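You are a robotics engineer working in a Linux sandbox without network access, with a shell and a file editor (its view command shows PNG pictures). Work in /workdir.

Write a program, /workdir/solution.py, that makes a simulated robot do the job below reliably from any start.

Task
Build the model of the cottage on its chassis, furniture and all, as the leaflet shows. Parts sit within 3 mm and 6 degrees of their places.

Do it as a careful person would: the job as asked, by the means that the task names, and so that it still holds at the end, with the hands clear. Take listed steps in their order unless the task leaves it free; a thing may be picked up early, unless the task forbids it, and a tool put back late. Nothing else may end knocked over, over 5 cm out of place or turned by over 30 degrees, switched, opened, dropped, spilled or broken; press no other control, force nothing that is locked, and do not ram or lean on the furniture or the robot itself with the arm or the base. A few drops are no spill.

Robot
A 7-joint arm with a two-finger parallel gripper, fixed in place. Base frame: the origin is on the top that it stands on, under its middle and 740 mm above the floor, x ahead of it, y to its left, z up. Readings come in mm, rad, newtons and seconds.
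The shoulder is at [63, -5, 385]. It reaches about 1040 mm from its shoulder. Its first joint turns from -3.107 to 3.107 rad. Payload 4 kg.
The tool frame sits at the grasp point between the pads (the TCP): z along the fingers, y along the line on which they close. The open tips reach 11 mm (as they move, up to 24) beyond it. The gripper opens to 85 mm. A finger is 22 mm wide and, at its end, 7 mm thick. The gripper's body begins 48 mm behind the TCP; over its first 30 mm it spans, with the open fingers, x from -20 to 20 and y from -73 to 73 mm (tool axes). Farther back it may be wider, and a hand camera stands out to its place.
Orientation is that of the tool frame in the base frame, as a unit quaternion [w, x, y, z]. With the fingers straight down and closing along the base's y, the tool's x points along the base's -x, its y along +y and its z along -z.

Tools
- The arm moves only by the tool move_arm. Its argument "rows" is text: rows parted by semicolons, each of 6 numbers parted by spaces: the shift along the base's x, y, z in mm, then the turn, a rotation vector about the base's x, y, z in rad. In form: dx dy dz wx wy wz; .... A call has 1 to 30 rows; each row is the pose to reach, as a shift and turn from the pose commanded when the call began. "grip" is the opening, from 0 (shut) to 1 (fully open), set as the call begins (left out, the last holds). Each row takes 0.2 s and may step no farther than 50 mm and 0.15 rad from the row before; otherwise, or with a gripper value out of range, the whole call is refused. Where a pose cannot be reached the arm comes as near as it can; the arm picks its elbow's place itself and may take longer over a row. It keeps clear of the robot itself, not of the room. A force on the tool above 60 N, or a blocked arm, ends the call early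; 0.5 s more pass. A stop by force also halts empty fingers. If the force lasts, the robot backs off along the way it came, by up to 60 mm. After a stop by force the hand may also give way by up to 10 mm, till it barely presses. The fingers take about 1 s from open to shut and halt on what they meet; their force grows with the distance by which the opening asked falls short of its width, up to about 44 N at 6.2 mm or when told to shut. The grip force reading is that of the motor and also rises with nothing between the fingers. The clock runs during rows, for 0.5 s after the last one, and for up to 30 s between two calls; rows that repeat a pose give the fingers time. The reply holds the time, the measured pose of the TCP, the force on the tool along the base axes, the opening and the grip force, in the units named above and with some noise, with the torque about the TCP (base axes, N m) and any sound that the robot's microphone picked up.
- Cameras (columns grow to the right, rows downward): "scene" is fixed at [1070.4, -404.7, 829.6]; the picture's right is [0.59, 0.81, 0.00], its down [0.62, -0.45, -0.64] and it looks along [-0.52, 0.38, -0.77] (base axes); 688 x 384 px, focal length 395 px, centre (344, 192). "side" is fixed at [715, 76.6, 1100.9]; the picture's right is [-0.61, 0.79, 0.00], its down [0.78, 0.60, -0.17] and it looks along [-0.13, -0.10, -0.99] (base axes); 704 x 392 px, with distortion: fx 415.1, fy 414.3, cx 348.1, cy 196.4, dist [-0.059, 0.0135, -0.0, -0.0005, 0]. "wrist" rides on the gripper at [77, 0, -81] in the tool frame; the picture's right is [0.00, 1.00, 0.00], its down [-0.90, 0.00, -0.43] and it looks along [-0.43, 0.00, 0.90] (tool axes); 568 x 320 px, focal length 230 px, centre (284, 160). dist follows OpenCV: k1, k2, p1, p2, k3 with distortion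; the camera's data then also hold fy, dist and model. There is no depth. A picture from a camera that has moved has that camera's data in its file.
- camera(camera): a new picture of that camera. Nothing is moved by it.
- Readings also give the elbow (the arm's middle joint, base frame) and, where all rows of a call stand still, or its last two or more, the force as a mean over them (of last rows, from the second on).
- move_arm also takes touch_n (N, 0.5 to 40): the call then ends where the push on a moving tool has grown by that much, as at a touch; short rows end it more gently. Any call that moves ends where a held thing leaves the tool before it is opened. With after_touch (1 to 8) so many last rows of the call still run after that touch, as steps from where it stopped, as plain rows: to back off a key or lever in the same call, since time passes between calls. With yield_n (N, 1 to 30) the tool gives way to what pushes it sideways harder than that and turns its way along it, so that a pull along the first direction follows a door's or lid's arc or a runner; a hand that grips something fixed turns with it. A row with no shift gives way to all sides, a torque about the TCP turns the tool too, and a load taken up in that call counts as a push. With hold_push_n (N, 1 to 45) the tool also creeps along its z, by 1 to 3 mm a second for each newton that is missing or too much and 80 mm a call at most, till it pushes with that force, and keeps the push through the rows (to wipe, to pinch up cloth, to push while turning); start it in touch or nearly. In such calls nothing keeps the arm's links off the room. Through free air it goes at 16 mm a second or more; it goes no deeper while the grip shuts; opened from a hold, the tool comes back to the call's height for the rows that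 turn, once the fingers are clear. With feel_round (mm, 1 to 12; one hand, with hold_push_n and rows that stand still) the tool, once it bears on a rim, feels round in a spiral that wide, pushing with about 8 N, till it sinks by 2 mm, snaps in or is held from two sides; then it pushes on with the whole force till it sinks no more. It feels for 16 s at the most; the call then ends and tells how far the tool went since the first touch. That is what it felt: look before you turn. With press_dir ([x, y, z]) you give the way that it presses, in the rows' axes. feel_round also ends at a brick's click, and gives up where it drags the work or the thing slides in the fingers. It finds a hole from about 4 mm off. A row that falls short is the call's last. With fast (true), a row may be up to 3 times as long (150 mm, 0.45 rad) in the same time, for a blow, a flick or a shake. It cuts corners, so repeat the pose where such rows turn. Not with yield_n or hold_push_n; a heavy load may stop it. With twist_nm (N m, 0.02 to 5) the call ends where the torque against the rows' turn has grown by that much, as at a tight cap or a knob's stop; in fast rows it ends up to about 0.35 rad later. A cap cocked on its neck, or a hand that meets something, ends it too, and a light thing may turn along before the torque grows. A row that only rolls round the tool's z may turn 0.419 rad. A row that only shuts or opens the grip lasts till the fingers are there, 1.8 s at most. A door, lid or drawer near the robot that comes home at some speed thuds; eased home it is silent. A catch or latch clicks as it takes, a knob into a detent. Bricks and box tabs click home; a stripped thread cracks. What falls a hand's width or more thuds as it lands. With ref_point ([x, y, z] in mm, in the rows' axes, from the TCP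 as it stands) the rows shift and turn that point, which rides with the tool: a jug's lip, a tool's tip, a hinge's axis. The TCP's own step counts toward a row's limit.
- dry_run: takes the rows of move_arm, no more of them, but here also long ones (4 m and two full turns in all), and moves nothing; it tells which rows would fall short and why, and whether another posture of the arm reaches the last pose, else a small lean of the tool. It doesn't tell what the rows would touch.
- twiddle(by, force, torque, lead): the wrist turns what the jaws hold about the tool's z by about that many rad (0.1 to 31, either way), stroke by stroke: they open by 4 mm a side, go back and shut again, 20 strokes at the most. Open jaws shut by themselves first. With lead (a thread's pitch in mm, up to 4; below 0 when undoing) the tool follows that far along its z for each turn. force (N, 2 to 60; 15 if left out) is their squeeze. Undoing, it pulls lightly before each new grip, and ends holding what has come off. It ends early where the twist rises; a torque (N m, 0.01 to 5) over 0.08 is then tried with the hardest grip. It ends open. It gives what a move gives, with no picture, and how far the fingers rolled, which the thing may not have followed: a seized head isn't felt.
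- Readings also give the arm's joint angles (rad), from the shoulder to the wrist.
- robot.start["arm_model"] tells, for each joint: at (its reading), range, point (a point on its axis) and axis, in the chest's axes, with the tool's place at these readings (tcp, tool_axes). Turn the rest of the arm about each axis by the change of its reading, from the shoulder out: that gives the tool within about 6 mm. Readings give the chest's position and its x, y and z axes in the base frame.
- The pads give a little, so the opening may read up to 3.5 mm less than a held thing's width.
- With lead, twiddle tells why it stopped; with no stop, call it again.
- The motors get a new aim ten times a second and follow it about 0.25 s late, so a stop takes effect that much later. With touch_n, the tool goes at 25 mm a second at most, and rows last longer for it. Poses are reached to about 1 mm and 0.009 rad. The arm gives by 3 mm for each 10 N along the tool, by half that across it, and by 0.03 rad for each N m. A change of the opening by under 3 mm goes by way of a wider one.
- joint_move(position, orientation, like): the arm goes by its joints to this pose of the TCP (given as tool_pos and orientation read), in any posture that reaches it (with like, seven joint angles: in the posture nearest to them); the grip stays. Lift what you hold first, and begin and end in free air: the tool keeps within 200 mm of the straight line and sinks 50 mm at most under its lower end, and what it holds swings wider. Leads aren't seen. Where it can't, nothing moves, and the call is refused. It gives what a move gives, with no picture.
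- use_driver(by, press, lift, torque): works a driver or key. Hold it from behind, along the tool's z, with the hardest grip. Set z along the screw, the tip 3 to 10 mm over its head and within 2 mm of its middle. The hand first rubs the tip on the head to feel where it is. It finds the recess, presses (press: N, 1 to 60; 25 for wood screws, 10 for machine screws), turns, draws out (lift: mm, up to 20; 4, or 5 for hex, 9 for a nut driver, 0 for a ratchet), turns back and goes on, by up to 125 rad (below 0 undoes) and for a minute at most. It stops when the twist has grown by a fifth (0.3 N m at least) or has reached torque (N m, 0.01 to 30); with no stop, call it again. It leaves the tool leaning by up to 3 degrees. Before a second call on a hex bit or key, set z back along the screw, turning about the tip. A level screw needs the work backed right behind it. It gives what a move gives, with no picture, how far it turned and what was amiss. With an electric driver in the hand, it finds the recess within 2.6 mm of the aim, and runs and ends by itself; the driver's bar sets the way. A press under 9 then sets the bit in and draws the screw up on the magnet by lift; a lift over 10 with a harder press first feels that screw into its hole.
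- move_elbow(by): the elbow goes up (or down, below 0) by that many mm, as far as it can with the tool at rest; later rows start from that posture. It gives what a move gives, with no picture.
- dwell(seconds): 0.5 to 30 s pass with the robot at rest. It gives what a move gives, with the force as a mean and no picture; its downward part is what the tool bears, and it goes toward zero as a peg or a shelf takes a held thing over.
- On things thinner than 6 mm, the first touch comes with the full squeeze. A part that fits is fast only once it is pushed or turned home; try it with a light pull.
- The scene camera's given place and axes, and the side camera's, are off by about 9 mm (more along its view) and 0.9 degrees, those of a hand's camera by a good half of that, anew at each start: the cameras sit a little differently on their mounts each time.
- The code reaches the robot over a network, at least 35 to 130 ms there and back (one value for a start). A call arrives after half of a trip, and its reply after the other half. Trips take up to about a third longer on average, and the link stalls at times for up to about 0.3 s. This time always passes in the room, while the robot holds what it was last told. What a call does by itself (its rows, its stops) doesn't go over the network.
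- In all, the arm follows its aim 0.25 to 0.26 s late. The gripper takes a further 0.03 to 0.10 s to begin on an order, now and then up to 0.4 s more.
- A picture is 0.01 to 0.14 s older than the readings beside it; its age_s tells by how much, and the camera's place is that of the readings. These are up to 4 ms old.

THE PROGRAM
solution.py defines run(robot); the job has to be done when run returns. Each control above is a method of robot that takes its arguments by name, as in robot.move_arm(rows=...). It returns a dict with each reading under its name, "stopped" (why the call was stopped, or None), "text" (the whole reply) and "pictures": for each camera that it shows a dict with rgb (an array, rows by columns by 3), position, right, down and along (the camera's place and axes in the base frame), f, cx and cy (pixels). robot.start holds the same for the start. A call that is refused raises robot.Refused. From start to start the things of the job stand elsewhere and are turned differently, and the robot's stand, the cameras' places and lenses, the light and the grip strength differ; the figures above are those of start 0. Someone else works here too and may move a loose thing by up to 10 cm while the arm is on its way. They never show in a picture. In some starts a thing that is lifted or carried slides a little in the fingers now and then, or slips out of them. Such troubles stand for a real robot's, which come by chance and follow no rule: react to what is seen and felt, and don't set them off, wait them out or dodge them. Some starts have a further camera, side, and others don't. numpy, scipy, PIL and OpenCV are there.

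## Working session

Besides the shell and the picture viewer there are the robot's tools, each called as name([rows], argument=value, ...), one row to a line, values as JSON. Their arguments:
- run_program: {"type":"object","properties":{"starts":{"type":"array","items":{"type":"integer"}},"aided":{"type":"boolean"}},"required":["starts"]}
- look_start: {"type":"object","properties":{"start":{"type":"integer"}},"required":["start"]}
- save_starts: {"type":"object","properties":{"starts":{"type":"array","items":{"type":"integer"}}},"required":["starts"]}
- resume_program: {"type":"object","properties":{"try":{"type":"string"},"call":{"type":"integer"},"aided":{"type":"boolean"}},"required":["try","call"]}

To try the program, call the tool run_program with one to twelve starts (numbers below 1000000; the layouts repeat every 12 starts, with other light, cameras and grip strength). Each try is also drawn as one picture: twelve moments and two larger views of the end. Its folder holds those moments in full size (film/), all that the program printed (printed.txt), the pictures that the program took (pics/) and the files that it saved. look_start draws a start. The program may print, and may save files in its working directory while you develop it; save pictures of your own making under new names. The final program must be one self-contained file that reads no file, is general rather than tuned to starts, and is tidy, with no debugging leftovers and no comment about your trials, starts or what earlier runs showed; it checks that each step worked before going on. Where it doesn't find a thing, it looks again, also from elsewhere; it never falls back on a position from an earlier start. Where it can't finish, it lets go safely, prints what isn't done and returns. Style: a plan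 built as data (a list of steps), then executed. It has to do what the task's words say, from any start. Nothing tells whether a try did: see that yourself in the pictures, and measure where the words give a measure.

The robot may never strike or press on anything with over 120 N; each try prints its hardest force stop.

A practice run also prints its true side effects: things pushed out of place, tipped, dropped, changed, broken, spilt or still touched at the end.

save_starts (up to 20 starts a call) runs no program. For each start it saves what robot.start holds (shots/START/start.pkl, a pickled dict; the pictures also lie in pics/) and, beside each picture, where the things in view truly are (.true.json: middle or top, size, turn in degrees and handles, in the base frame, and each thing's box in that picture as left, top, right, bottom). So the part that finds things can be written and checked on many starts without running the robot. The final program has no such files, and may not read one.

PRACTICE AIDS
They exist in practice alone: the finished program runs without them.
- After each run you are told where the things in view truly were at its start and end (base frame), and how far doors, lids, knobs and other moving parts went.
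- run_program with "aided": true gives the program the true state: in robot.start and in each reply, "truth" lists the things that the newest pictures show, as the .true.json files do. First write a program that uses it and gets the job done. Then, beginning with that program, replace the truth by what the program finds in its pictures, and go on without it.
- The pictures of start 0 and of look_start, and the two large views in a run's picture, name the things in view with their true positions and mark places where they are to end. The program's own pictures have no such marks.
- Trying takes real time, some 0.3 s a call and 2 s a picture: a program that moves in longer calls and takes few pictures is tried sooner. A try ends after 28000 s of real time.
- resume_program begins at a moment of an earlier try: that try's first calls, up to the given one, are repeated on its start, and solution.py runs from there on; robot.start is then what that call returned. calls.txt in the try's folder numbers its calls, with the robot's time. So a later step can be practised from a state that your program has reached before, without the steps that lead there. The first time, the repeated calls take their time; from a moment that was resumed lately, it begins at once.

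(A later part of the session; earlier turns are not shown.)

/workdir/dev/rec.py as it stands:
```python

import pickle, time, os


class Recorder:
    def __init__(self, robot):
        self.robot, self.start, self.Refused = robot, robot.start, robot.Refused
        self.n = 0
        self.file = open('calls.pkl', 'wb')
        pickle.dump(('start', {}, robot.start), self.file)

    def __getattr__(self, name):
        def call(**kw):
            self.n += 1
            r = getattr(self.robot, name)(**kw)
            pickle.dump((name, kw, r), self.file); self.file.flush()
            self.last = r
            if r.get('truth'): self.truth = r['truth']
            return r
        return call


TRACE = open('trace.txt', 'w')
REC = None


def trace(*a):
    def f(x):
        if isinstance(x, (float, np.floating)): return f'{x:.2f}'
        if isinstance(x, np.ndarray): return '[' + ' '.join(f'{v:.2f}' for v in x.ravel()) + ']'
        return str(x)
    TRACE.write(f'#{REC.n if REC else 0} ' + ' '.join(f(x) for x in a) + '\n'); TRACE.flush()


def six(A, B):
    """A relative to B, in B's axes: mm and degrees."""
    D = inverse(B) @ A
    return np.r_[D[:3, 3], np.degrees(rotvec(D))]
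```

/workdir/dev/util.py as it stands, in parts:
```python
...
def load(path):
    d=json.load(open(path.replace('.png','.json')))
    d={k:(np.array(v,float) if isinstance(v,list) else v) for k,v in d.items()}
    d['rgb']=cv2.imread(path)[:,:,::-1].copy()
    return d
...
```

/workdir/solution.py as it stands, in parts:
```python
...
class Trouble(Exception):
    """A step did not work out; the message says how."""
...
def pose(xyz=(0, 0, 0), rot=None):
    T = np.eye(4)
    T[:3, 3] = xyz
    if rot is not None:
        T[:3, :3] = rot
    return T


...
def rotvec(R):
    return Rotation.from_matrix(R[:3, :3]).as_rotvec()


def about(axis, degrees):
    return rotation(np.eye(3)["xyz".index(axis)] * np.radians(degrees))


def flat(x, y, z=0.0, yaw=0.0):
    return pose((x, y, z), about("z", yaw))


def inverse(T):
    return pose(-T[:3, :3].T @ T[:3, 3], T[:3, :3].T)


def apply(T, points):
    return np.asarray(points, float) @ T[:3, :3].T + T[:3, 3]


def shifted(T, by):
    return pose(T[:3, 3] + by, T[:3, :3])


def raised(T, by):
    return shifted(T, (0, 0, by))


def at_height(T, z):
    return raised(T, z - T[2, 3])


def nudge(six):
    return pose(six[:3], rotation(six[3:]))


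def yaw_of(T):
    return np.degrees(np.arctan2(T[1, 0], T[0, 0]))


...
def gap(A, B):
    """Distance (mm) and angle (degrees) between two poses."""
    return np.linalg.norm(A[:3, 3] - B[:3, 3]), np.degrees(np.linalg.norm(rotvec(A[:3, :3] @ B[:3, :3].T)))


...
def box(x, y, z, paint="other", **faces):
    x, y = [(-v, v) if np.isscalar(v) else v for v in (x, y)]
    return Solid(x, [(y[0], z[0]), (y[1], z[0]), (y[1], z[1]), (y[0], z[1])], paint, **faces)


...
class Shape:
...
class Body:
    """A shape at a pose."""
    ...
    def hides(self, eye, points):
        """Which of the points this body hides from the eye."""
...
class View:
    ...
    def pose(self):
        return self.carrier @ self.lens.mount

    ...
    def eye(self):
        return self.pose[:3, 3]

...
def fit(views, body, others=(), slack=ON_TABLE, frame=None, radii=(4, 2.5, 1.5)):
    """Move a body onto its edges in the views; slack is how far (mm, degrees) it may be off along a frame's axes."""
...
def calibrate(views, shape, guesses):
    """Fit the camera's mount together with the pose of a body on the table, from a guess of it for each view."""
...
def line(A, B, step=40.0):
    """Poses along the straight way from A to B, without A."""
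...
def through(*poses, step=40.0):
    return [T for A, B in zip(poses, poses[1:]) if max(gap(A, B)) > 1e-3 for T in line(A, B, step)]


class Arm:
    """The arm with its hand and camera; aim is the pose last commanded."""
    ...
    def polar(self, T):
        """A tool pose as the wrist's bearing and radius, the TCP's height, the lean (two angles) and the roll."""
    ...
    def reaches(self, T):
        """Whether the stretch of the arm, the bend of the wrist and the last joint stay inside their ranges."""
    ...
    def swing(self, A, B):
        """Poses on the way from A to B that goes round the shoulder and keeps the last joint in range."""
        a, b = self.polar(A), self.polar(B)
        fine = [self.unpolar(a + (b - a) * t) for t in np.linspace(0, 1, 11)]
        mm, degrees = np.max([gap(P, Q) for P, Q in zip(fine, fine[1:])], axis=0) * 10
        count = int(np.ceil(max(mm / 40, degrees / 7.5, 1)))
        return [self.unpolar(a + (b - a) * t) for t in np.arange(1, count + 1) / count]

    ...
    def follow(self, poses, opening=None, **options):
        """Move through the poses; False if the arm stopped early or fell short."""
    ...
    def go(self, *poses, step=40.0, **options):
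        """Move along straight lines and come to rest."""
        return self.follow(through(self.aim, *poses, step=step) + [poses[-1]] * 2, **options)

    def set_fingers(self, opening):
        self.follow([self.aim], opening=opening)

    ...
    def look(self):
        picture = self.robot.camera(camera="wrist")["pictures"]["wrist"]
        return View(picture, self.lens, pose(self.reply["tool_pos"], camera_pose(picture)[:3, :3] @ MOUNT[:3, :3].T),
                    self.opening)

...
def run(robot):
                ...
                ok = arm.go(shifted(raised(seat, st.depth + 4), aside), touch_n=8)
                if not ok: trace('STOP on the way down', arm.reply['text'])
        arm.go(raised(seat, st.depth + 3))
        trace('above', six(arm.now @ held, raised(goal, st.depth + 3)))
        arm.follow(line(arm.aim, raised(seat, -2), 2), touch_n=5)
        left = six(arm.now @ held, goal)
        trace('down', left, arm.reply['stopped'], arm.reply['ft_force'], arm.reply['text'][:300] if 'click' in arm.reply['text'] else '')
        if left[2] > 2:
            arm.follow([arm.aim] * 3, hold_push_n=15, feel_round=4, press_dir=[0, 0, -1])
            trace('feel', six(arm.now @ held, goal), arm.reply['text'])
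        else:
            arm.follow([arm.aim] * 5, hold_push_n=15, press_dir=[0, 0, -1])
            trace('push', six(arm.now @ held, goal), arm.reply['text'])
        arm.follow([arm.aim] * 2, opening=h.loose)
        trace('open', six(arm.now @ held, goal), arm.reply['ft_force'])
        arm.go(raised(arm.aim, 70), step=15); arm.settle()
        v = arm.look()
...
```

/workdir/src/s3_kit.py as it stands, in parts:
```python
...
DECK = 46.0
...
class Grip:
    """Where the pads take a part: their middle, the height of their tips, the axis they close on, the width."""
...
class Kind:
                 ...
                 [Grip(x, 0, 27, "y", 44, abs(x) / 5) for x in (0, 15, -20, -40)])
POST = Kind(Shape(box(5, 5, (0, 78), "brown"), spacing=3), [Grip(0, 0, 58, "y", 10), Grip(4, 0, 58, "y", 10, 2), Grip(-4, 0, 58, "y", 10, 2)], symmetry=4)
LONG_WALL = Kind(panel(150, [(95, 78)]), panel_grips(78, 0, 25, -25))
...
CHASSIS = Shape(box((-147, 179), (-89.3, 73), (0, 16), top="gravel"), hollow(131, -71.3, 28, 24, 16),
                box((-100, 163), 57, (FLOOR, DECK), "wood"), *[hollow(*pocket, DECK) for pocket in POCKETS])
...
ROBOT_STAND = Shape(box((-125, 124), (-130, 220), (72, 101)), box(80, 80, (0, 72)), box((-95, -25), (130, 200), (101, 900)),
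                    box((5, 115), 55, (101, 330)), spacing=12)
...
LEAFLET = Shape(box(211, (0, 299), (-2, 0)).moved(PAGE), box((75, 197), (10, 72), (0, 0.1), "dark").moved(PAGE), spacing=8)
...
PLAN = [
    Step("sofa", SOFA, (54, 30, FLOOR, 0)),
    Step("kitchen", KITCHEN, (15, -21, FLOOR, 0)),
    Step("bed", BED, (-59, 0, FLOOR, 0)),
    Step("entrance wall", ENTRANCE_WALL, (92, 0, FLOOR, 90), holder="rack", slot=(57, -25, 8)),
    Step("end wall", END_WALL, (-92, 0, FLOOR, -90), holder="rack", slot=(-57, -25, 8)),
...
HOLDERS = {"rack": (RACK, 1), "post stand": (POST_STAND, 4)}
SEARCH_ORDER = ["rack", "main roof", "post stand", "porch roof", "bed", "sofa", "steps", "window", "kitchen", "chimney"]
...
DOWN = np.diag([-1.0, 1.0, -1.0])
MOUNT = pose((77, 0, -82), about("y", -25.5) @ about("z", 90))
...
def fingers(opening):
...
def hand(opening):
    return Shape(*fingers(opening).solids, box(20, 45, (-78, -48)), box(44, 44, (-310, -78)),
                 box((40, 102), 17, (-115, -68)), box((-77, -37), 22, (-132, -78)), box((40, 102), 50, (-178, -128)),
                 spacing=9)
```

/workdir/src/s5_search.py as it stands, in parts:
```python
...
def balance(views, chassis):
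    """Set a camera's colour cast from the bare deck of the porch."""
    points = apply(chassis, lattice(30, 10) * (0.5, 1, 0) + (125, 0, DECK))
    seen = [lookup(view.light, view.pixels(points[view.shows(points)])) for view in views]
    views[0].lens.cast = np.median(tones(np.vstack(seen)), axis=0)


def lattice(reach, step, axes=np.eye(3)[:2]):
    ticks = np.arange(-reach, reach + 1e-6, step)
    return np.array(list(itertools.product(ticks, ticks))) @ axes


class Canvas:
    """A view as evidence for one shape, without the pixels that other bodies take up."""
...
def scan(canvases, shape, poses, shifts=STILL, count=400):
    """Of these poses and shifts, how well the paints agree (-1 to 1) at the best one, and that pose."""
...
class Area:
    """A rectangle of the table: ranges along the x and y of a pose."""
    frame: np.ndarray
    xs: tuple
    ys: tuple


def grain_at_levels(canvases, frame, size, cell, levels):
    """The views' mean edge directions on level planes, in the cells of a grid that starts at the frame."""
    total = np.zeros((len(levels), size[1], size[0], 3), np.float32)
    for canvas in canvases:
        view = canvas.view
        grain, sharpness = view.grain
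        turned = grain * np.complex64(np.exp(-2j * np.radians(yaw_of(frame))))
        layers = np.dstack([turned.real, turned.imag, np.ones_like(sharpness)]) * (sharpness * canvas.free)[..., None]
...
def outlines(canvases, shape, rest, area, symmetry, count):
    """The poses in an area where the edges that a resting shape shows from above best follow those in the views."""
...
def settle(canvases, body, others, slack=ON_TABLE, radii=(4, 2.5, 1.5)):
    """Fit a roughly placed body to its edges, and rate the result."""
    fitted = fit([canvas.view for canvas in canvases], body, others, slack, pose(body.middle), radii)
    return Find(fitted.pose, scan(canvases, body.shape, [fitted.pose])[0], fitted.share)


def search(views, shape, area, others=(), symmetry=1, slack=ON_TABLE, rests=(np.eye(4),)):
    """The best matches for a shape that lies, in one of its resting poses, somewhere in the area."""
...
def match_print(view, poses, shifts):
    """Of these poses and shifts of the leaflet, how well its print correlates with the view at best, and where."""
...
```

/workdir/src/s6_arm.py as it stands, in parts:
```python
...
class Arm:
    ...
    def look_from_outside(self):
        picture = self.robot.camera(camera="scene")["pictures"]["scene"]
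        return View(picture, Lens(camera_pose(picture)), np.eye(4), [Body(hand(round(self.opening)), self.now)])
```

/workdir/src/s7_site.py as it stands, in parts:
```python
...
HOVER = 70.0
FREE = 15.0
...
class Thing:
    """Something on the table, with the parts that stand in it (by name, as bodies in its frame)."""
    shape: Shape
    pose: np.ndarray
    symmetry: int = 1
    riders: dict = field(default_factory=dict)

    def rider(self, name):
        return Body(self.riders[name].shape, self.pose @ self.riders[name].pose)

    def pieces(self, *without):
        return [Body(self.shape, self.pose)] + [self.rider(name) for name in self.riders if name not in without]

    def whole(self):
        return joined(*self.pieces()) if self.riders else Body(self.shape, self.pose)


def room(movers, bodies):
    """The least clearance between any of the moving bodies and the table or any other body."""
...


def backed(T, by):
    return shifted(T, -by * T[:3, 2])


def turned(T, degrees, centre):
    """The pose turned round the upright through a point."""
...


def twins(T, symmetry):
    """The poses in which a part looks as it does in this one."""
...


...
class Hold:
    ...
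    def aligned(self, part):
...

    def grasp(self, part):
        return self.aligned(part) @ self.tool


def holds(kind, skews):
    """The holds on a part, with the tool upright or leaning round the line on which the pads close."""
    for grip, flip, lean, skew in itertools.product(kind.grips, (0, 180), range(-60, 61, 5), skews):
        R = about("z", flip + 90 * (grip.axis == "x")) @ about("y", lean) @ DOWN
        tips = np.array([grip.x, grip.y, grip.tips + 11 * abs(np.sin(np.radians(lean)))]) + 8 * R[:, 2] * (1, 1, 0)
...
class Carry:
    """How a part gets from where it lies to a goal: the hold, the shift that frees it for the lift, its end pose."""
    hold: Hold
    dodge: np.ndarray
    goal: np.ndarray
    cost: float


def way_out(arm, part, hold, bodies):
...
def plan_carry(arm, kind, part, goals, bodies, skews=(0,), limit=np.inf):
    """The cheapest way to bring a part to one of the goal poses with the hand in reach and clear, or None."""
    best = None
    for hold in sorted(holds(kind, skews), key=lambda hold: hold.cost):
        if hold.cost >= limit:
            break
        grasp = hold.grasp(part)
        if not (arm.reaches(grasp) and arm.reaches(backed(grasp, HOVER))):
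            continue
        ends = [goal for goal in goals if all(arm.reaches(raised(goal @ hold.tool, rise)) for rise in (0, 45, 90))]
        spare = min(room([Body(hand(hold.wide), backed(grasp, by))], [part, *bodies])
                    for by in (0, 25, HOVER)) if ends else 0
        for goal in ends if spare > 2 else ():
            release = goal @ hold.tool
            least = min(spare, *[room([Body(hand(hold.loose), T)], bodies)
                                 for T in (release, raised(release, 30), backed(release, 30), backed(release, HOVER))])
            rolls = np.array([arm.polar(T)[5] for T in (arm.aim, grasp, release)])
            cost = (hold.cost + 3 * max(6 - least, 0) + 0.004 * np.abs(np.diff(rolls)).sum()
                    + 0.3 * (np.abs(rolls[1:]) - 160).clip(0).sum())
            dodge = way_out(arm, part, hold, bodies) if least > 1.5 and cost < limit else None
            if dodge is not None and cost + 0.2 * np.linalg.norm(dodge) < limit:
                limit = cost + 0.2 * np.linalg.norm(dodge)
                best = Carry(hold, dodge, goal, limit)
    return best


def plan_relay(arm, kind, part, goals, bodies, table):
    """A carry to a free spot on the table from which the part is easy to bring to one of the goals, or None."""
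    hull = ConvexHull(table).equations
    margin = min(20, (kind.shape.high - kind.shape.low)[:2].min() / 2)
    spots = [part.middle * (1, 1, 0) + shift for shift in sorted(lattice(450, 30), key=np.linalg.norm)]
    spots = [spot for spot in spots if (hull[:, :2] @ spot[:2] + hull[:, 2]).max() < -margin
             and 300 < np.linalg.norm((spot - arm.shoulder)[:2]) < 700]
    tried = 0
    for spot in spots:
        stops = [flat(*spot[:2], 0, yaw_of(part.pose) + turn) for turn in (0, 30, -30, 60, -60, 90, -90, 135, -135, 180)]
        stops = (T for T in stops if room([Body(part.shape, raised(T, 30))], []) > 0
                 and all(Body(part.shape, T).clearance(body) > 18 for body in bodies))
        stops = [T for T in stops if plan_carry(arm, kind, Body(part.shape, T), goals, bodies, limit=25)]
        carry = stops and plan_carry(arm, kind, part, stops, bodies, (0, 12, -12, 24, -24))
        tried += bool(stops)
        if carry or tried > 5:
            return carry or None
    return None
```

```bash
cd /workdir; ls runs/011_start0 runs/011_start0/film; ls runs/011_start0/pics | tail -5; cat runs/011_start0/printed.txt | head; tail -3 runs/011_start0/calls.txt; python - <<'EOF'
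import pickle
s=pickle.load(open('shots/0/start.pkl','rb')); print(s.keys())
import json; print(open('shots/0/pics/'+sorted(__import__('os').listdir('shots/0/pics'))[2]).read()[:900])
EOF
grep -A12 '===== sofa' runs/011_start0/trace.txt | cut -c1-260; grep -A13 '===== steps' runs/011_start0/trace.txt | cut -c1-420
```

```text
runs/011_start0:
calls.pkl
calls.txt
film
film.png
pics
printed.txt
solution.py
trace.txt

runs/011_start0/film:
00_0s.png
01_32s.png
02_62s.png
03_88s.png
04_126s.png
05_161s.png
06_229s.png
07_289s.png
08_363s.png
09_460s.png
10_609s.png
11_751s.png
394_wrist.png
396_wrist.json
396_wrist.png
403_wrist.json
403_wrist.png
356 749.2 s joint_move
357 749.3 s camera
358 750.6 s move_arm
dict_keys(['stopped', 'text', 'time_s', 'tool_pos', 'orientation', 'ft_force', 'moment', 'grip_width', 'grip_force', 'joint angles', 'elbow', 'chest position', 'chest axes', 'pictures', 'arm_model'])
{"time_s": 0.0, "things": [{"name": "model chassis", "centre": [465.0, -106.0, 23.0], "size": [330.0, 168.0, 46.0], "yaw": 136.0, "tilt": 0, "foot_top_z": [0.0, 46.0], "box": [250, 146, 336, 254]}, {"name": "long wall", "centre": [650.0, -383.0, 48.0], "size": [190.0, 6.0, 78.0], "yaw": 144.0, "tilt": 0, "foot_top_z": [9.0, 87.0], "box": [217, 252, 243, 352]}, {"name": "notched wall", "centre": [682.0, -338.0, 48.0], "size": [190.0, 6.0, 78.0], "yaw": 144.0, "tilt": 0, "foot_top_z": [9.0, 87.0], "box": [246, 252, 266, 351]}, {"name": "end wall", "centre": [760.0, -328.0, 48.0], "size": [89.0, 6.0, 78.0], "yaw": 144.0, "tilt": 0, "foot_top_z": [9.0, 87.0], "box": [275, 298, 287, 354]}, {"name": "entrance wall", "centre": [668.0, -260.0, 48.0], "size": [89.0, 6.0, 78.0], "yaw": 144.0, "tilt": 0, "foot_top_z": [9.0, 87.0], "box": [281, 249, 291, 300]}, {"name": "partition wall",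 "centre": [
#12 ===== sofa t 27.20
#15 pick fit 0.65 70 [-0.06 -0.29 0.00 0.00 0.00 0.02] lean 0.00 err [-0.25 -1.06 -0.44 -0.12 0.11 -0.12]
#18 grip True [-0.73 -0.63 0.16 -0.12 0.11 -0.11] [-0.62 -0.71 -0.04 -0.12 0.11 -0.11] w 20.00 20 F [0.0, 0.5, 0.2] 44.20
#19 lifted w 20.00 F [0.1, 0.0, 0.0] None
#22 hand fit 0.48 79 [0.39 0.04 -0.12 0.51 -0.83 -0.28] house 0.80 557 [0.17 -0.28 0.00 0.00 0.00 0.07] w 20.00
#24 hand fit 0.48 78 [-0.56 0.10 1.00 0.34 0.13 -0.29] house 0.93 534 [-0.07 0.08 0.00 0.00 0.00 -0.04] w 20.00
#25 above [-0.08 0.05 0.12 0.18 0.02 -0.01]
#26 down [0.52 0.07 -0.68 0.12 -0.13 -0.01] None [-0.8, 0.6, 2.6] 
#27 push [0.51 -0.05 -1.08 -0.05 -0.32 0.04] time_s: 57.7
tool_pos: [410.3, -104.8, 73.3]
orientation: [0.009, 0.926, -0.379, 0.001]
ft_force: [-2.7, 0.7, 13.2]
mean force: [-2.84, 0.6, 13.31]
#319 ===== steps t 658.60
#322 pick fit 0.79 93 [-0.47 -0.19 0.00 0.00 0.00 0.12] lean 15.00 err [-0.22 0.55 0.10 0.09 0.22 0.13]
#325 grip True [-0.23 -0.15 0.30 0.10 0.22 0.14] [-0.14 -0.18 0.27 0.10 0.22 0.14] w 28.00 28 F [-0.1, 0.0, 0.3] 44.20
#326 lifted w 28.00 F [0.5, -1.0, 0.6] None
#329 hand fit 0.72 71 [-1.40 -0.01 0.94 0.03 0.01 -0.05] house 0.40 231 [-2.21 -0.45 0.00 0.00 0.00 0.13] w 28.00
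#331 hand fit 0.46 71 [0.39 0.01 0.47 -0.10 -1.18 0.12] house 0.61 25 [-2.08 -0.40 0.00 0.00 0.00 0.17] w 28.00
#332 above [0.25 0.17 -0.83 0.11 -0.11 -0.26]
#333 down [-0.10 -0.02 8.78 0.11 -0.11 -0.26] stopped in row 4: the force on the tool changed by as much as was asked; the commanded pose now lies on the row's line, as far along as the tool got [0.2, -0.4, 0.6] 
#334 feel [0.02 2.25 2.86 1.28 0.31 -0.53] time_s: 697.2
tool_pos: [428.9, 24.6, 48.6]
orientation: [0.051, 0.916, 0.38, -0.119]
ft_force: [0.8, -1.1, 1.7]
mean force: [-0.64, 0.57, 7.88]
moment: [0.0, 0.05, -0.01]
```

```bash
cd /workdir; git init -q 2>/dev/null; printf 'runs\nshots\npics\n*.pkl\n' > .gitignore; git add -A >/dev/null 2>&1; git commit -qm base 2>/dev/null
mv src/s7_site.py src/s7_plans.py
python - <<'EOF'
import re
p='/workdir/src/s7_plans.py'; s=open(p).read()
s=s.replace('''    def grasp(self, part):
        return self.aligned(part) @ self.tool
''','''    def grasp(self, part):
        return self.aligned(part) @ self.tool

    def centred(self, seen):
        """A part's pose in the tool frame, with only those departures from this hold that the pads allow."""
        off = seen @ self.tool
        return nudge(np.r_[off[:3, 3] * (1, 0, 1), rotvec(off) * (0, 1, 0)]) @ inverse(self.tool)
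''')
s=s.replace('''    goal: np.ndarray
    cost: float

''','''    goal: np.ndarray
    relay: bool = False

''')
s=s.replace("best = Carry(hold, dodge, goal, limit)","best = Carry(hold, dodge, goal)")
s=s.replace('''        if carry or tried > 5:
            return carry or None
    return None''','''        if carry:
            return Carry(carry.hold, carry.dodge, carry.goal, relay=True)
        if tried > 5:
            break
    return None''')
open(p,'w').write(s)
p='/workdir/src/s5_search.py'; s=open(p).read()
s=s.replace('''    xs: tuple
    ys: tuple

''','''    xs: tuple
    ys: tuple

    def points(self, step, z):
        return apply(self.frame, [(x, y, z) for x in np.arange(*self.xs, step) for y in np.arange(*self.ys, step)])


def around(point, reach):
    return Area(flat(*point[:2]), (-reach, reach), (-reach, reach))

''')
open(p,'w').write(s)
p='/workdir/src/s3_kit.py'; s=open(p).read()
s=s.replace('''POST = Kind(Shape(box(5, 5, (0, 78), "brown"), spacing=3), [Grip(0, 0, 58, "y", 10), Grip(4, 0, 58, "y", 10, 2), Grip(-4, 0, 58, "y", 10, 2)], symmetry=4)''',
'''POST = Kind(Shape(box(5, 5, (0, 78), "brown"), spacing=3), [Grip(x, 0, 58, "y", 10, abs(x) / 2) for x in (0, 4, -4)],
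            symmetry=4)''')
open(p,'w').write(s)
EOF
cat > src/s8_site.py <<'EOF'

# ---------------------------------------------------------------- getting about and keeping track

FAIR, SURE = 0.6, 0.95
SAFE_HEIGHT = 320.0
UNCALIBRATED = (15, 15, 8, 1, 1, 3)


def vantage(target, yaw, tilt, distance):
    """The tool pose from which the hand's camera looks at a point."""
    R = about("z", yaw) @ about("y", -tilt) @ DOWN
    return pose(target - R @ MOUNT[:3, 2] * distance - R @ MOUNT[:3, 3], R)


def in_sight(T, points):
    """Which points the hand's camera shows well from a tool pose, past the fingers."""
    q = apply(inverse(T @ MOUNT), points)
    across, down = np.abs(q[:, 0]) / q[:, 2].clip(1), q[:, 1] / q[:, 2].clip(1)
    return (across < 1.12) & (np.abs(down) < 0.58) & ((down < 0.1) | (across < 0.2)) & (np.linalg.norm(q, axis=1) < 460)


def nearest_twin(T, symmetry, to):
    return min(twins(T, symmetry), key=lambda twin: gap(twin, to)[1])


class Site:
    """The things on the table as last seen, and the arm that moves among them; held is a body in the tool frame."""

    def __init__(self, robot):
        self.arm = Arm(robot)
        self.things = {"robot": Thing(ROBOT_STAND, np.eye(4))}
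        self.held = None
        self.ceiling = SAFE_HEIGHT - 40
        self.table = np.zeros((0, 2))

    @property
    def house(self):
        return self.things["chassis"]

    @property
    def bench(self):
        return Area(self.house.pose, (-600, 640), (-340, 220))

    def bodies(self, *without):
        return [body for name, thing in self.things.items() if name not in without for body in thing.pieces(*without)]

    def load(self, T):
        return [Body(self.held.shape, T @ self.held.pose)] if self.held else []

    def movers(self, T):
        return [Body(hand(round(self.arm.opening)), T), *self.load(T)]

    def travel(self, T):
        """Go to a tool pose over everything that stands on the table."""
        arm, bodies = self.arm, self.bodies()
        for height in range(120, 441, 20):
            start = arm.lifted(arm.aim, height)
            way = [start, *arm.swing(start, arm.lifted(T, height))]
            if all(room(self.movers(P), []) > self.ceiling for P in way) and all(
                    room(self.movers(P), bodies) > 22 for P in way):
                break
        arrived = arm.follow(through(arm.aim, start) + way[1:] + through(way[-1], T) + [T] * 2)
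        trace("travel", height, len(way), arrived)  # dev
        if not arrived and (arm.reply["stopped"] or max(gap(arm.now, T)) > 8):
            raise Trouble("the arm was held up on its way")
        arm.settle()

    def look_at(self, target, distance, yaws=range(0, 360, 30)):
        """A list with one view of a point, from the handiest of these headings; empty if none is open."""
        arm, bodies = self.arm, self.bodies()
        spots = [(vantage(target, yaw, tilt, distance), abs(tilt)) for tilt in (0, 20, -20, 35) for yaw in yaws]
        spots = [(len(arm.swing(arm.aim, T)) + 2 * tilt, T) for T, tilt in spots
                 if arm.reaches(T) and abs(arm.polar(T)[5]) < 165]
        for _, T in sorted(spots, key=lambda spot: spot[0]):
            tall = [body for body in bodies if body.distance(target[None])[0] > 1]
            if room(self.movers(T), bodies) > 25 and not any(body.hides((T @ MOUNT)[:3, 3], target[None])[0] for body in tall):
                self.travel(T)
                return [arm.look()]
        return []

    def survey(self, area, height=230):
        """Views that together show an area twice over, as far as it can be seen."""
        arm, bodies, points = self.arm, self.bodies(), area.points(40, 15)
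        points = points[np.linalg.norm(points - arm.shoulder * (1, 1, 0), axis=1) < 920]
        spots = [self.house.pose @ pose((x, y, height), about("z", yaw) @ about("y", -tilt) @ DOWN) for x, y, yaw, tilt
                 in itertools.product(range(-500, 601, 100), range(-300, 61, 90), range(0, 360, 45), (0, 15))]
        spots = [T for T in spots if arm.reaches(T) and abs(arm.polar(T)[5]) < 165]
        eyes, shown = np.array([(T @ MOUNT)[:3, 3] for T in spots]), np.array([in_sight(T, points) for T in spots])
        need, chosen, views = np.full(len(points), 2), [], []
        while len(chosen) < 10 and (gains := shown @ (need * (need + 1) / 2)).max() >= 8:
            best = gains.argmax()
            if room(self.movers(spots[best]), bodies) > 25:
                chosen.append(spots[best])
                hidden = np.any([body.hides(eyes[best], points) for body in bodies], axis=0)
                need = np.maximum(need - (shown[best] & ~hidden), 0)
                shown[np.linalg.norm(eyes - eyes[best], axis=1) < 100] = False
            shown[best] = False
        while chosen:
            self.travel(chosen.pop(int(np.argmin([len(arm.swing(arm.aim, T)) for T in chosen]))))
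            views.append(arm.look())
        return views

    def locate(self, name, thing, area, views):
        """Find a thing in an area, with closer looks at the best match while there is doubt; False if not there."""
        shape, others = thing.whole().shape, self.bodies(name)
        for turn in (0, 180, 90, 270, None):
            best, *rest = search(views, shape, area, others, thing.symmetry, rests=thing.rests)
            rivals = [find.score for find in rest if max(gap(nearest_twin(find.pose, thing.symmetry, best.pose), best.pose)) > 12]
            trace("locate", name, best.paints, best.edges, max(rivals, default=0), best.pose[:3, 3], yaw_of(best.pose), len(views))  # dev
            if turn is None or best.score > max(SURE, max(rivals, default=0) + 0.25):
                break
            heading = yaw_of(views[-1].carrier) + turn
            views += self.look_at(apply(best.pose, shape.middle), 150 + shape.radius, heading + np.arange(-60, 61, 30))
        if best.score > FAIR:
            thing.pose = nearest_twin(best.pose, thing.symmetry, thing.pose)
            self.things[name] = thing
        return best.score > FAIR

    def relocate(self, name):
        """Find a thing that is no longer where it was: first close by, then all over the bench."""
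        thing = self.things.pop(name)
        nearby = around(thing.whole().middle, 150)
        try:
            self.things[name] = thing
            for area, height in ((nearby, 230), (self.bench, 230), (self.bench, 290)):
                if self.locate(name, thing, area, self.survey(area, height)):
                    return
        finally:
            self.things[name] = thing
        raise Trouble(f"the {name} is nowhere to be seen")

    def sight(self, name, view):
        """Bring a thing's pose up to date with a view; False if the view shows that it is not there."""
        thing, others = self.things[name], self.bodies(name) + self.load(view.carrier)
        body = thing.whole()
        found = fit([view], body, others, frame=pose(body.middle), radii=(6, 3, 1.5))
        trace("sight", name, found.share, found.count, scan([Canvas(view, body.shape, others)], body.shape, [found.pose])[0], six(found.pose, thing.pose))  # dev
        if found.share > 0.35:
            thing.pose = found.pose
        return found.share > 0.35 or found.count < 30

    def find_chassis(self):
        """Find the chassis and calibrate the hand's camera on it."""
        arm = self.arm
        home = arm.lifted(arm.aim, SAFE_HEIGHT)
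        arm.go(home)
        view = arm.look_from_outside()
        for turn in range(0, 420, 60):
            score, hint = outlines([Canvas(view, CHASSIS)], CHASSIS, np.eye(4), around(arm.shoulder, 850), 1, 1)[0]
            trace("hint", score, hint[:3, 3], yaw_of(hint))  # dev
            if score > 0.3 and self.calibrate_at(hint[:3, 3]):
                return
            self.travel(turned(raised(home, 60), turn, home[:3, 3]))
            view = arm.look()
        raise Trouble("the chassis is nowhere to be seen")

    def calibrate_at(self, spot):
        views = self.look_at(spot + (0, 0, DECK), 400)
        hints = [T for view in views
                 for _, T in outlines([Canvas(view, CHASSIS)], CHASSIS, np.eye(4), around(spot, 160), 1, 3)]
        fits = [fit(views, Body(CHASSIS, T), slack=UNCALIBRATED, radii=(8, 5, 3, 2)) for T in hints]
        trace("confirm", [round(found.share, 2) for found in fits])  # dev
        fits = [found for found in sorted(fits, key=lambda found: -found.share)[:1] if found.share > 0.4]
        if not fits:
            return False
        rough, self.ceiling = flat(*fits[0].pose[:2, 3], 0, yaw_of(fits[0].pose)), 150
        for x, yaw, distance in ((-40, 0, 270), (90, 90, 230), (100, 180, 270), (-30, 270, 290)):
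            views += self.look_at(apply(rough, (x, 0, DECK)), distance, yaw_of(rough) + yaw + np.array([0, 25, -25]))
        fits += [fit([view], Body(CHASSIS, rough), slack=UNCALIBRATED, radii=(12, 8, 5, 3, 2)) for view in views[1:]]
        good = [(view, found.pose) for view, found in zip(views, fits) if found.share > 0.55]
        trace("cal", [round(found.share, 2) for found in fits])  # dev
        self.ceiling = SAFE_HEIGHT - 40
        if len(good) >= 3:
            views, guesses = zip(*good)
            found = calibrate(views, CHASSIS, guesses)
            trace("calibrated", found.share, found.pose[:3, 3], yaw_of(found.pose), six(self.arm.lens.mount, MOUNT))  # dev
            if found.share > 0.65:
                self.things["chassis"] = Thing(CHASSIS, found.pose)
                balance(views, found.pose)
                return True
        self.arm.lens.mount = MOUNT
        return False

    def find_leaflet(self):
        """Find the leaflet behind the chassis; until then the arm travels high enough to pass over it."""
        house = self.house.pose
        for x in (40, -120, 200):
            for view in self.look_at(apply(house, (x, 150, 0)), 480, yaw_of(house) + np.array([90, 60, 120])):
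                score, T = match_print(view, [house @ flat(0, 250, 0, yaw) for yaw in range(-30, 31, 6)], lattice(300, 15))
                score, T = match_print(view, [T @ flat(0, 0, 0, yaw) for yaw in range(-6, 7, 2)], lattice(30, 5))
                trace("leaflet", score, (inverse(house) @ T)[:3, 3], yaw_of(inverse(house) @ T))  # dev
                if score > 0.62:
                    self.things["leaflet"], self.ceiling = Thing(LEAFLET, T), 105
                    return

    def find_parts(self):
        """Find the loose parts and the holders, the plainest first; those not found are sought again when needed."""
        waiting = {step.name: Thing(step.kind.shape, np.eye(4), step.kind.symmetry) for step in PLAN}
        for name, (shape, symmetry) in HOLDERS.items():
            riders = {step.name: Body(step.kind.shape, flat(*step.slot)) for step in PLAN if step.holder == name}
            waiting[name] = Thing(shape, np.eye(4), symmetry, riders)
        missing = SEARCH_ORDER
        for height in (230, 290, 200):
            views = self.survey(self.bench, height)
            missing = [name for name in missing if not self.locate(name, waiting[name], self.bench, views)]
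            if not missing:
                break
        else:
            raise Trouble("not found: " + ", ".join(missing))
        self.table = np.vstack([apply(thing.pose, thing.shape.corners)[:, :2]
                                for name, thing in self.things.items() if name not in ("robot", "leaflet")])
EOF
cat > src/s9_builder.py <<'EOF'

# ---------------------------------------------------------------- building

DOWNWARD = [0, 0, -1]


class Builder(Site):
    """Carries out the steps of the plan."""

    def owner(self, name):
        """The name of the thing that a part stands in, or its own."""
        return next((key for key, thing in self.things.items() if name in thing.riders), name)

    def part(self, name):
        thing = self.things[self.owner(name)]
        return thing.rider(name) if name in thing.riders else thing.whole()

    def plan(self, step):
        task = (self.arm, step.kind, self.part(step.name),
                twins(self.house.pose @ flat(*step.place), step.kind.symmetry), self.bodies(step.name))
        carry = plan_carry(*task, limit=32) or plan_relay(*task, self.table) or plan_carry(*task)
        if not carry:
            raise Trouble("there is no way to take hold of it")
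        trace("plan", np.degrees(np.arccos(-carry.hold.tool[2, 2])), carry.hold.width, carry.hold.skew, carry.dodge, carry.relay)  # dev
        return carry

    def approach(self, step):
        """Hover over the part as it is now seen; gives the carry planned for it."""
        for _ in range(5):
            carry, before = self.plan(step), self.part(step.name)
            self.arm.set_fingers(carry.hold.wide)
            self.travel(backed(carry.hold.grasp(before), HOVER))
            if not self.sight(self.owner(step.name), self.arm.look()):
                self.relocate(self.owner(step.name))
            elif max(gap(self.part(step.name).pose, before.pose)) < 4:
                return carry
        raise Trouble("it does not stay where it is seen")

    def take(self, step, carry):
        """Grip the part and lift it free."""
        arm, hold, owner = self.arm, carry.hold, self.owner(step.name)
        part = self.part(step.name)
        grasp = hold.grasp(part)
        gripped = arm.go(grasp, touch_n=8)
        if gripped:
            arm.set_fingers(0)
            gripped = abs(arm.opening - hold.width) < 3
        trace("grip", gripped, six(arm.now, grasp), arm.opening, hold.width)  # dev
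        if not gripped:
            arm.set_fingers(hold.wide)
            arm.go(backed(arm.aim, HOVER), step=15)
            raise Trouble("the fingers did not close on it")
        self.hold, self.held = hold, Body(part.shape, hold.centred(inverse(arm.now) @ hold.aligned(part)))
        if owner == step.name:
            del self.things[owner]
        else:
            del self.things[owner].riders[step.name]
            self.things[owner].symmetry = 1
        self.check_hold(arm.look())
        clear = shifted(raised(grasp, FREE + 8), carry.dodge)
        lifted = arm.go(raised(grasp, FREE), step=5) and arm.go(raised(grasp, FREE + 8), clear, raised(clear, 40), step=20)
        trace("lifted", lifted, arm.opening, arm.reply["ft_force"])  # dev
        self.check_hold(arm.look())

    def check_hold(self, view):
        """Follow the part if it has slid between the pads."""
        if abs(self.arm.opening - self.hold.width) > 3:
            raise Trouble("it left the fingers")
        part = self.load(view.carrier)[0]
        kept = fit([view], part, slack=(0.3, 0.5, 0.3, 0.3, 0.3, 0.3), frame=view.carrier, radii=(2, 1.5))
        slid = fit([view], part, slack=(3, 0.5, 5, 0.3, 5, 0.3), frame=view.carrier, radii=(12, 6, 3, 1.5))
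        trace("hold", kept.share, slid.share, slid.count, six(inverse(view.carrier) @ slid.pose @ inverse(self.held.pose), np.eye(4)), "true", truth_off(part, view.carrier))  # dev
        if slid.share > kept.share + 0.15:
            self.held = Body(part.shape, self.hold.centred(inverse(view.carrier) @ slid.pose))

    def tool_for(self, T, rise=0.0, shift=(0, 0, 0)):
        """The tool pose that puts the held part at a pose, or above and beside it (along the chassis' axes)."""
        return shifted(raised(T, rise), self.house.pose[:3, :3] @ shift) @ inverse(self.held.pose)

    def height_over(self, T):
        return (self.arm.now @ self.held.pose)[2, 3] - T[2, 3]

    def let_go(self):
        arm = self.arm
        arm.follow([arm.aim] * 2, opening=self.hold.loose)
        self.held = None
        arm.go(backed(arm.aim, HOVER), step=15)
        arm.settle()

    def put_down(self, step, goal):
        """Set the held part down on the table."""
        arm = self.arm
        self.travel(self.tool_for(goal, 45))
        self.check_hold(arm.look())
        arm.go(self.tool_for(goal, -3), step=10, touch_n=5)
        self.things[step.name] = Thing(step.kind.shape, at_height(arm.now @ self.held.pose, goal[2, 3]), step.kind.symmetry)
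        self.let_go()

    def line_up(self, step, place):
        """Bring the held part to just above its place, by sight of both."""
        arm, house = self.arm, self.house
        high = max(house.whole().shape.high[2] + 8 - place[2, 3], step.depth + 10)
        for _ in range(3):
            self.travel(self.tool_for(house.pose @ place, high, np.add(step.aside, step.peek)))
            view = arm.look()
            self.check_hold(view)
            if self.sight("chassis", view):
                break
            self.relocate("chassis")
        way = [self.tool_for(house.pose @ place, rise, step.aside) for rise in (high, step.depth + 4)]
        if not (arm.go(way[0]) and arm.go(way[1], touch_n=8)):
            raise Trouble("it met something on the way down")
        view = arm.look()
        self.check_hold(view)
        if not self.sight("chassis", view):
            raise Trouble("the chassis is not where it was")
        arm.go(self.tool_for(house.pose @ place, step.depth + 3))

    def seat(self, step, goal):
        """Lower the part into its place, feeling for it where it lands on the rim."""
        arm = self.arm
        arm.follow(line(arm.aim, self.tool_for(goal, -2), 2), touch_n=5)
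        trace("down", six(arm.now @ self.held.pose, goal), bool(arm.reply["stopped"]))  # dev
        for spiral in (0, 2.5, 4):
            if spiral or self.height_over(goal) < step.depth - 3:
                feel = {"feel_round": spiral} if spiral else {}
                arm.follow([arm.aim] * 4, hold_push_n=12, press_dir=DOWNWARD, **feel)
                trace("push", spiral, six(arm.now @ self.held.pose, goal), arm.reply["text"].split("\n")[-1][-150:] if spiral else "")  # dev
            if self.height_over(goal) < 1.5:
                return True
        return False

    def sits(self, step, goal, views):
        """Where the views show the part at its place: its pose there, and whether that is home."""
        others = self.house.pieces(step.name)
        fits = [fit(views, Body(step.kind.shape, raised(goal, rise)), others, (0.5, 0.5, 3, 2, 2, 1), pose(Body(step.kind.shape, goal).middle))
                for rise in (0, 5, 10)]
        best = max(fits, key=lambda found: found.share)
        trace("sits", [round(f.share, 2) for f in fits], best.count, six(best.pose, goal), "true", truth_off(Body(step.kind.shape, goal), goal))  # dev
        return best

    def insert(self, step, place):
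        arm = self.arm
        for _ in range(3):
            try:
                self.line_up(step, place)
                if self.seat(step, self.house.pose @ place):
                    break
            except Trouble as trouble:
                trace("TROUBLE", trouble)  # dev
                if abs(arm.opening - self.hold.width) > 3:
                    raise
            arm.go(raised(arm.aim, step.depth + 10), step=5)
        else:
            raise Trouble("it does not go into its place")
        view = arm.look()
        self.check_hold(view)
        self.sits(step, self.house.pose @ place, [view])
        self.let_go()
        view = arm.look()
        self.house.riders[step.name] = Body(step.kind.shape, place)
        self.sight("chassis", view)
        self.sits(step, self.house.pose @ place, [view])

    def carry_out(self, step):
        trace("=====", step.name, self.arm.reply["time_s"])  # dev
        for _ in range(5):
            try:
                carry = self.approach(step)
                place = inverse(self.house.pose) @ carry.goal
                self.take(step, carry)
                if not carry.relay:
                    return self.insert(step, place)
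                self.put_down(step, carry.goal)
            except Trouble as trouble:
                print(f"{step.name}: {trouble}")
                trace("TROUBLE", trouble, self.arm.reply["text"].split("\n")[-1])  # dev
                if self.held:
                    self.arm.look(), self.arm.look_from_outside()  # dev
                    self.held = None  # dev
                    self.arm.set_fingers(self.hold.loose)  # dev
                    self.arm.go(raised(self.arm.aim, 60)), self.arm.look()  # dev
                    return  # dev


def run(robot):
    global REC  # dev
    robot = REC = Recorder(robot)  # dev
    builder = Builder(robot)
    builder.find_chassis()
    builder.find_leaflet()
    builder.find_parts()
    for step in PLAN:
        builder.carry_out(step)
    builder.arm.go(builder.arm.lifted(builder.arm.aim, SAFE_HEIGHT))
EOF
python - <<'EOF'
p='/workdir/src/s7_plans.py'; s=open(p).read()
s=s.replace('''    riders: dict = field(default_factory=dict)
''','''    riders: dict = field(default_factory=dict)
    rests: tuple = (np.eye(4),)
''')
open(p,'w').write(s)
EOF
cat >> dev/rec.py <<'EOF'


def truth_off(body, frame):
    """Truth's centre (in the frame's axes), yaw and tilt of the nearest like-sized thing, relative to a body."""
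    truth = [t for t in (getattr(REC, 'truth', None) or [])] if REC and 'truth' in REC.__dict__ else []
    size = np.sort(body.shape.high - body.shape.low)
    truth = [t for t in truth if np.abs(np.sort(t['size']) - size).max() < 7]
    if not truth: return '-'
    t = min(truth, key=lambda t: np.linalg.norm(t['centre'] - body.middle))
    return np.r_[(t['centre'] - body.middle) @ frame[:3, :3], (t['yaw'] - yaw_of(body.pose) + 45) % 90 - 45, t['tilt']].round(1)
EOF
cat > dev/build.py <<'EOF'
import sys,glob
final='final' in sys.argv
text=''.join(open(f).read()+'\n' for f in sorted(glob.glob('/workdir/src/s*.py')))
if final: text=''.join(l for l in text.splitlines(True) if not l.rstrip().endswith('# dev'))
else: text+=open('/workdir/dev/rec.py').read()
text=text.rstrip()+'\n'
compile(text,'solution.py','exec'); open('/workdir/solution.py','w').write(text); print(len(text.splitlines()),'lines')
EOF
python dev/build.py; python -m pyflakes solution.py 2>&1 | head
```

```text
1518 lines
python3.13: No module named pyflakes
```

run_program(starts=[121], aided=true)

```text
start 121: the program ran to its end; ended at 1081 s after 488 calls; force stops 0; side effects: none; picture: runs/013_start121/film.png
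truly, at the start (base frame, mm): model chassis middle [448.0, -129.0, 23.0], turned 136.0 degrees; long wall middle [627.0, -379.0, 48.0], turned 137.0 degrees; notched wall middle [664.0, -338.0, 48.0], turned 137.0 degrees; end wall middle [744.0, -337.0, 48.0], turned 137.0 degrees; entrance wall middle [660.0, -259.0, 48.0], turned 137.0 degrees; partition wall middle [781.0, -296.0, 44.0], turned 137.0 degrees; porch railing middle [697.0, -219.0, 28.0], turned 137.0 degrees; outset window middle [527.0, 101.0, 19.0], turned 68.0 degrees; model bed middle [842.0, -196.0, 18.0], turned 49.0 degrees; model kitchen middle [731.0, -112.0, 18.0], turned 86.0 degrees; model sofa middle [494.0, 148.0, 17.0], turned 69.0 degrees; porch post middle [331.0, 161.0, 47.0], turned 141.0 degrees; porch post middle [304.0, 127.0, 47.0], turned 141.0 degrees; porch post middle [297.0, 189.0, 47.0], turned 141.0 degrees; porch post middle [269.0, 155.0, 47.0], turned 141.0 degrees; main roof middle [190.0, 95.0, 27.0], turned 137.0 degrees
truly, at the end (base frame, mm): model chassis middle [449.0, -126.0, 23.0], turned 135.0 degrees; long wall middle [420.0, -176.0, 75.0], turned -45.0 degrees; notched wall middle [489.0, -106.0, 75.0], turned 135.0 degrees; end wall middle [519.0, -207.0, 75.0], turned 45.0 degrees; entrance wall middle [388.0, -77.0, 75.0], turned -135.0 degrees; partition wall middle [471.0, -159.0, 71.0], turned -135.0 degrees; porch railing middle [346.0, -35.0, 55.0], turned 45.0 degrees; outset window middle [482.0, -91.0, 95.0], turned 135.0 degrees; model bed middle [496.0, -184.0, 54.0], turned 136.0 degrees; model kitchen middle [457.0, -116.0, 54.0], turned 135.0 degrees; model sofa middle [395.0, -126.0, 53.0], turned 135.0 degrees; porch post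 middle [313.0, -68.0, 75.0], turned 136.0 degrees; porch post middle [379.0, -2.0, 75.0], turned 136.0 degrees; porch post middle [343.0, -98.0, 75.0], turned 45.0 degrees; porch post middle [408.0, -32.0, 75.0], turned 136.0 degrees; main roof middle [453.0, -141.0, 135.0], turned 135.0 degrees
steps: it does not go into its place
```

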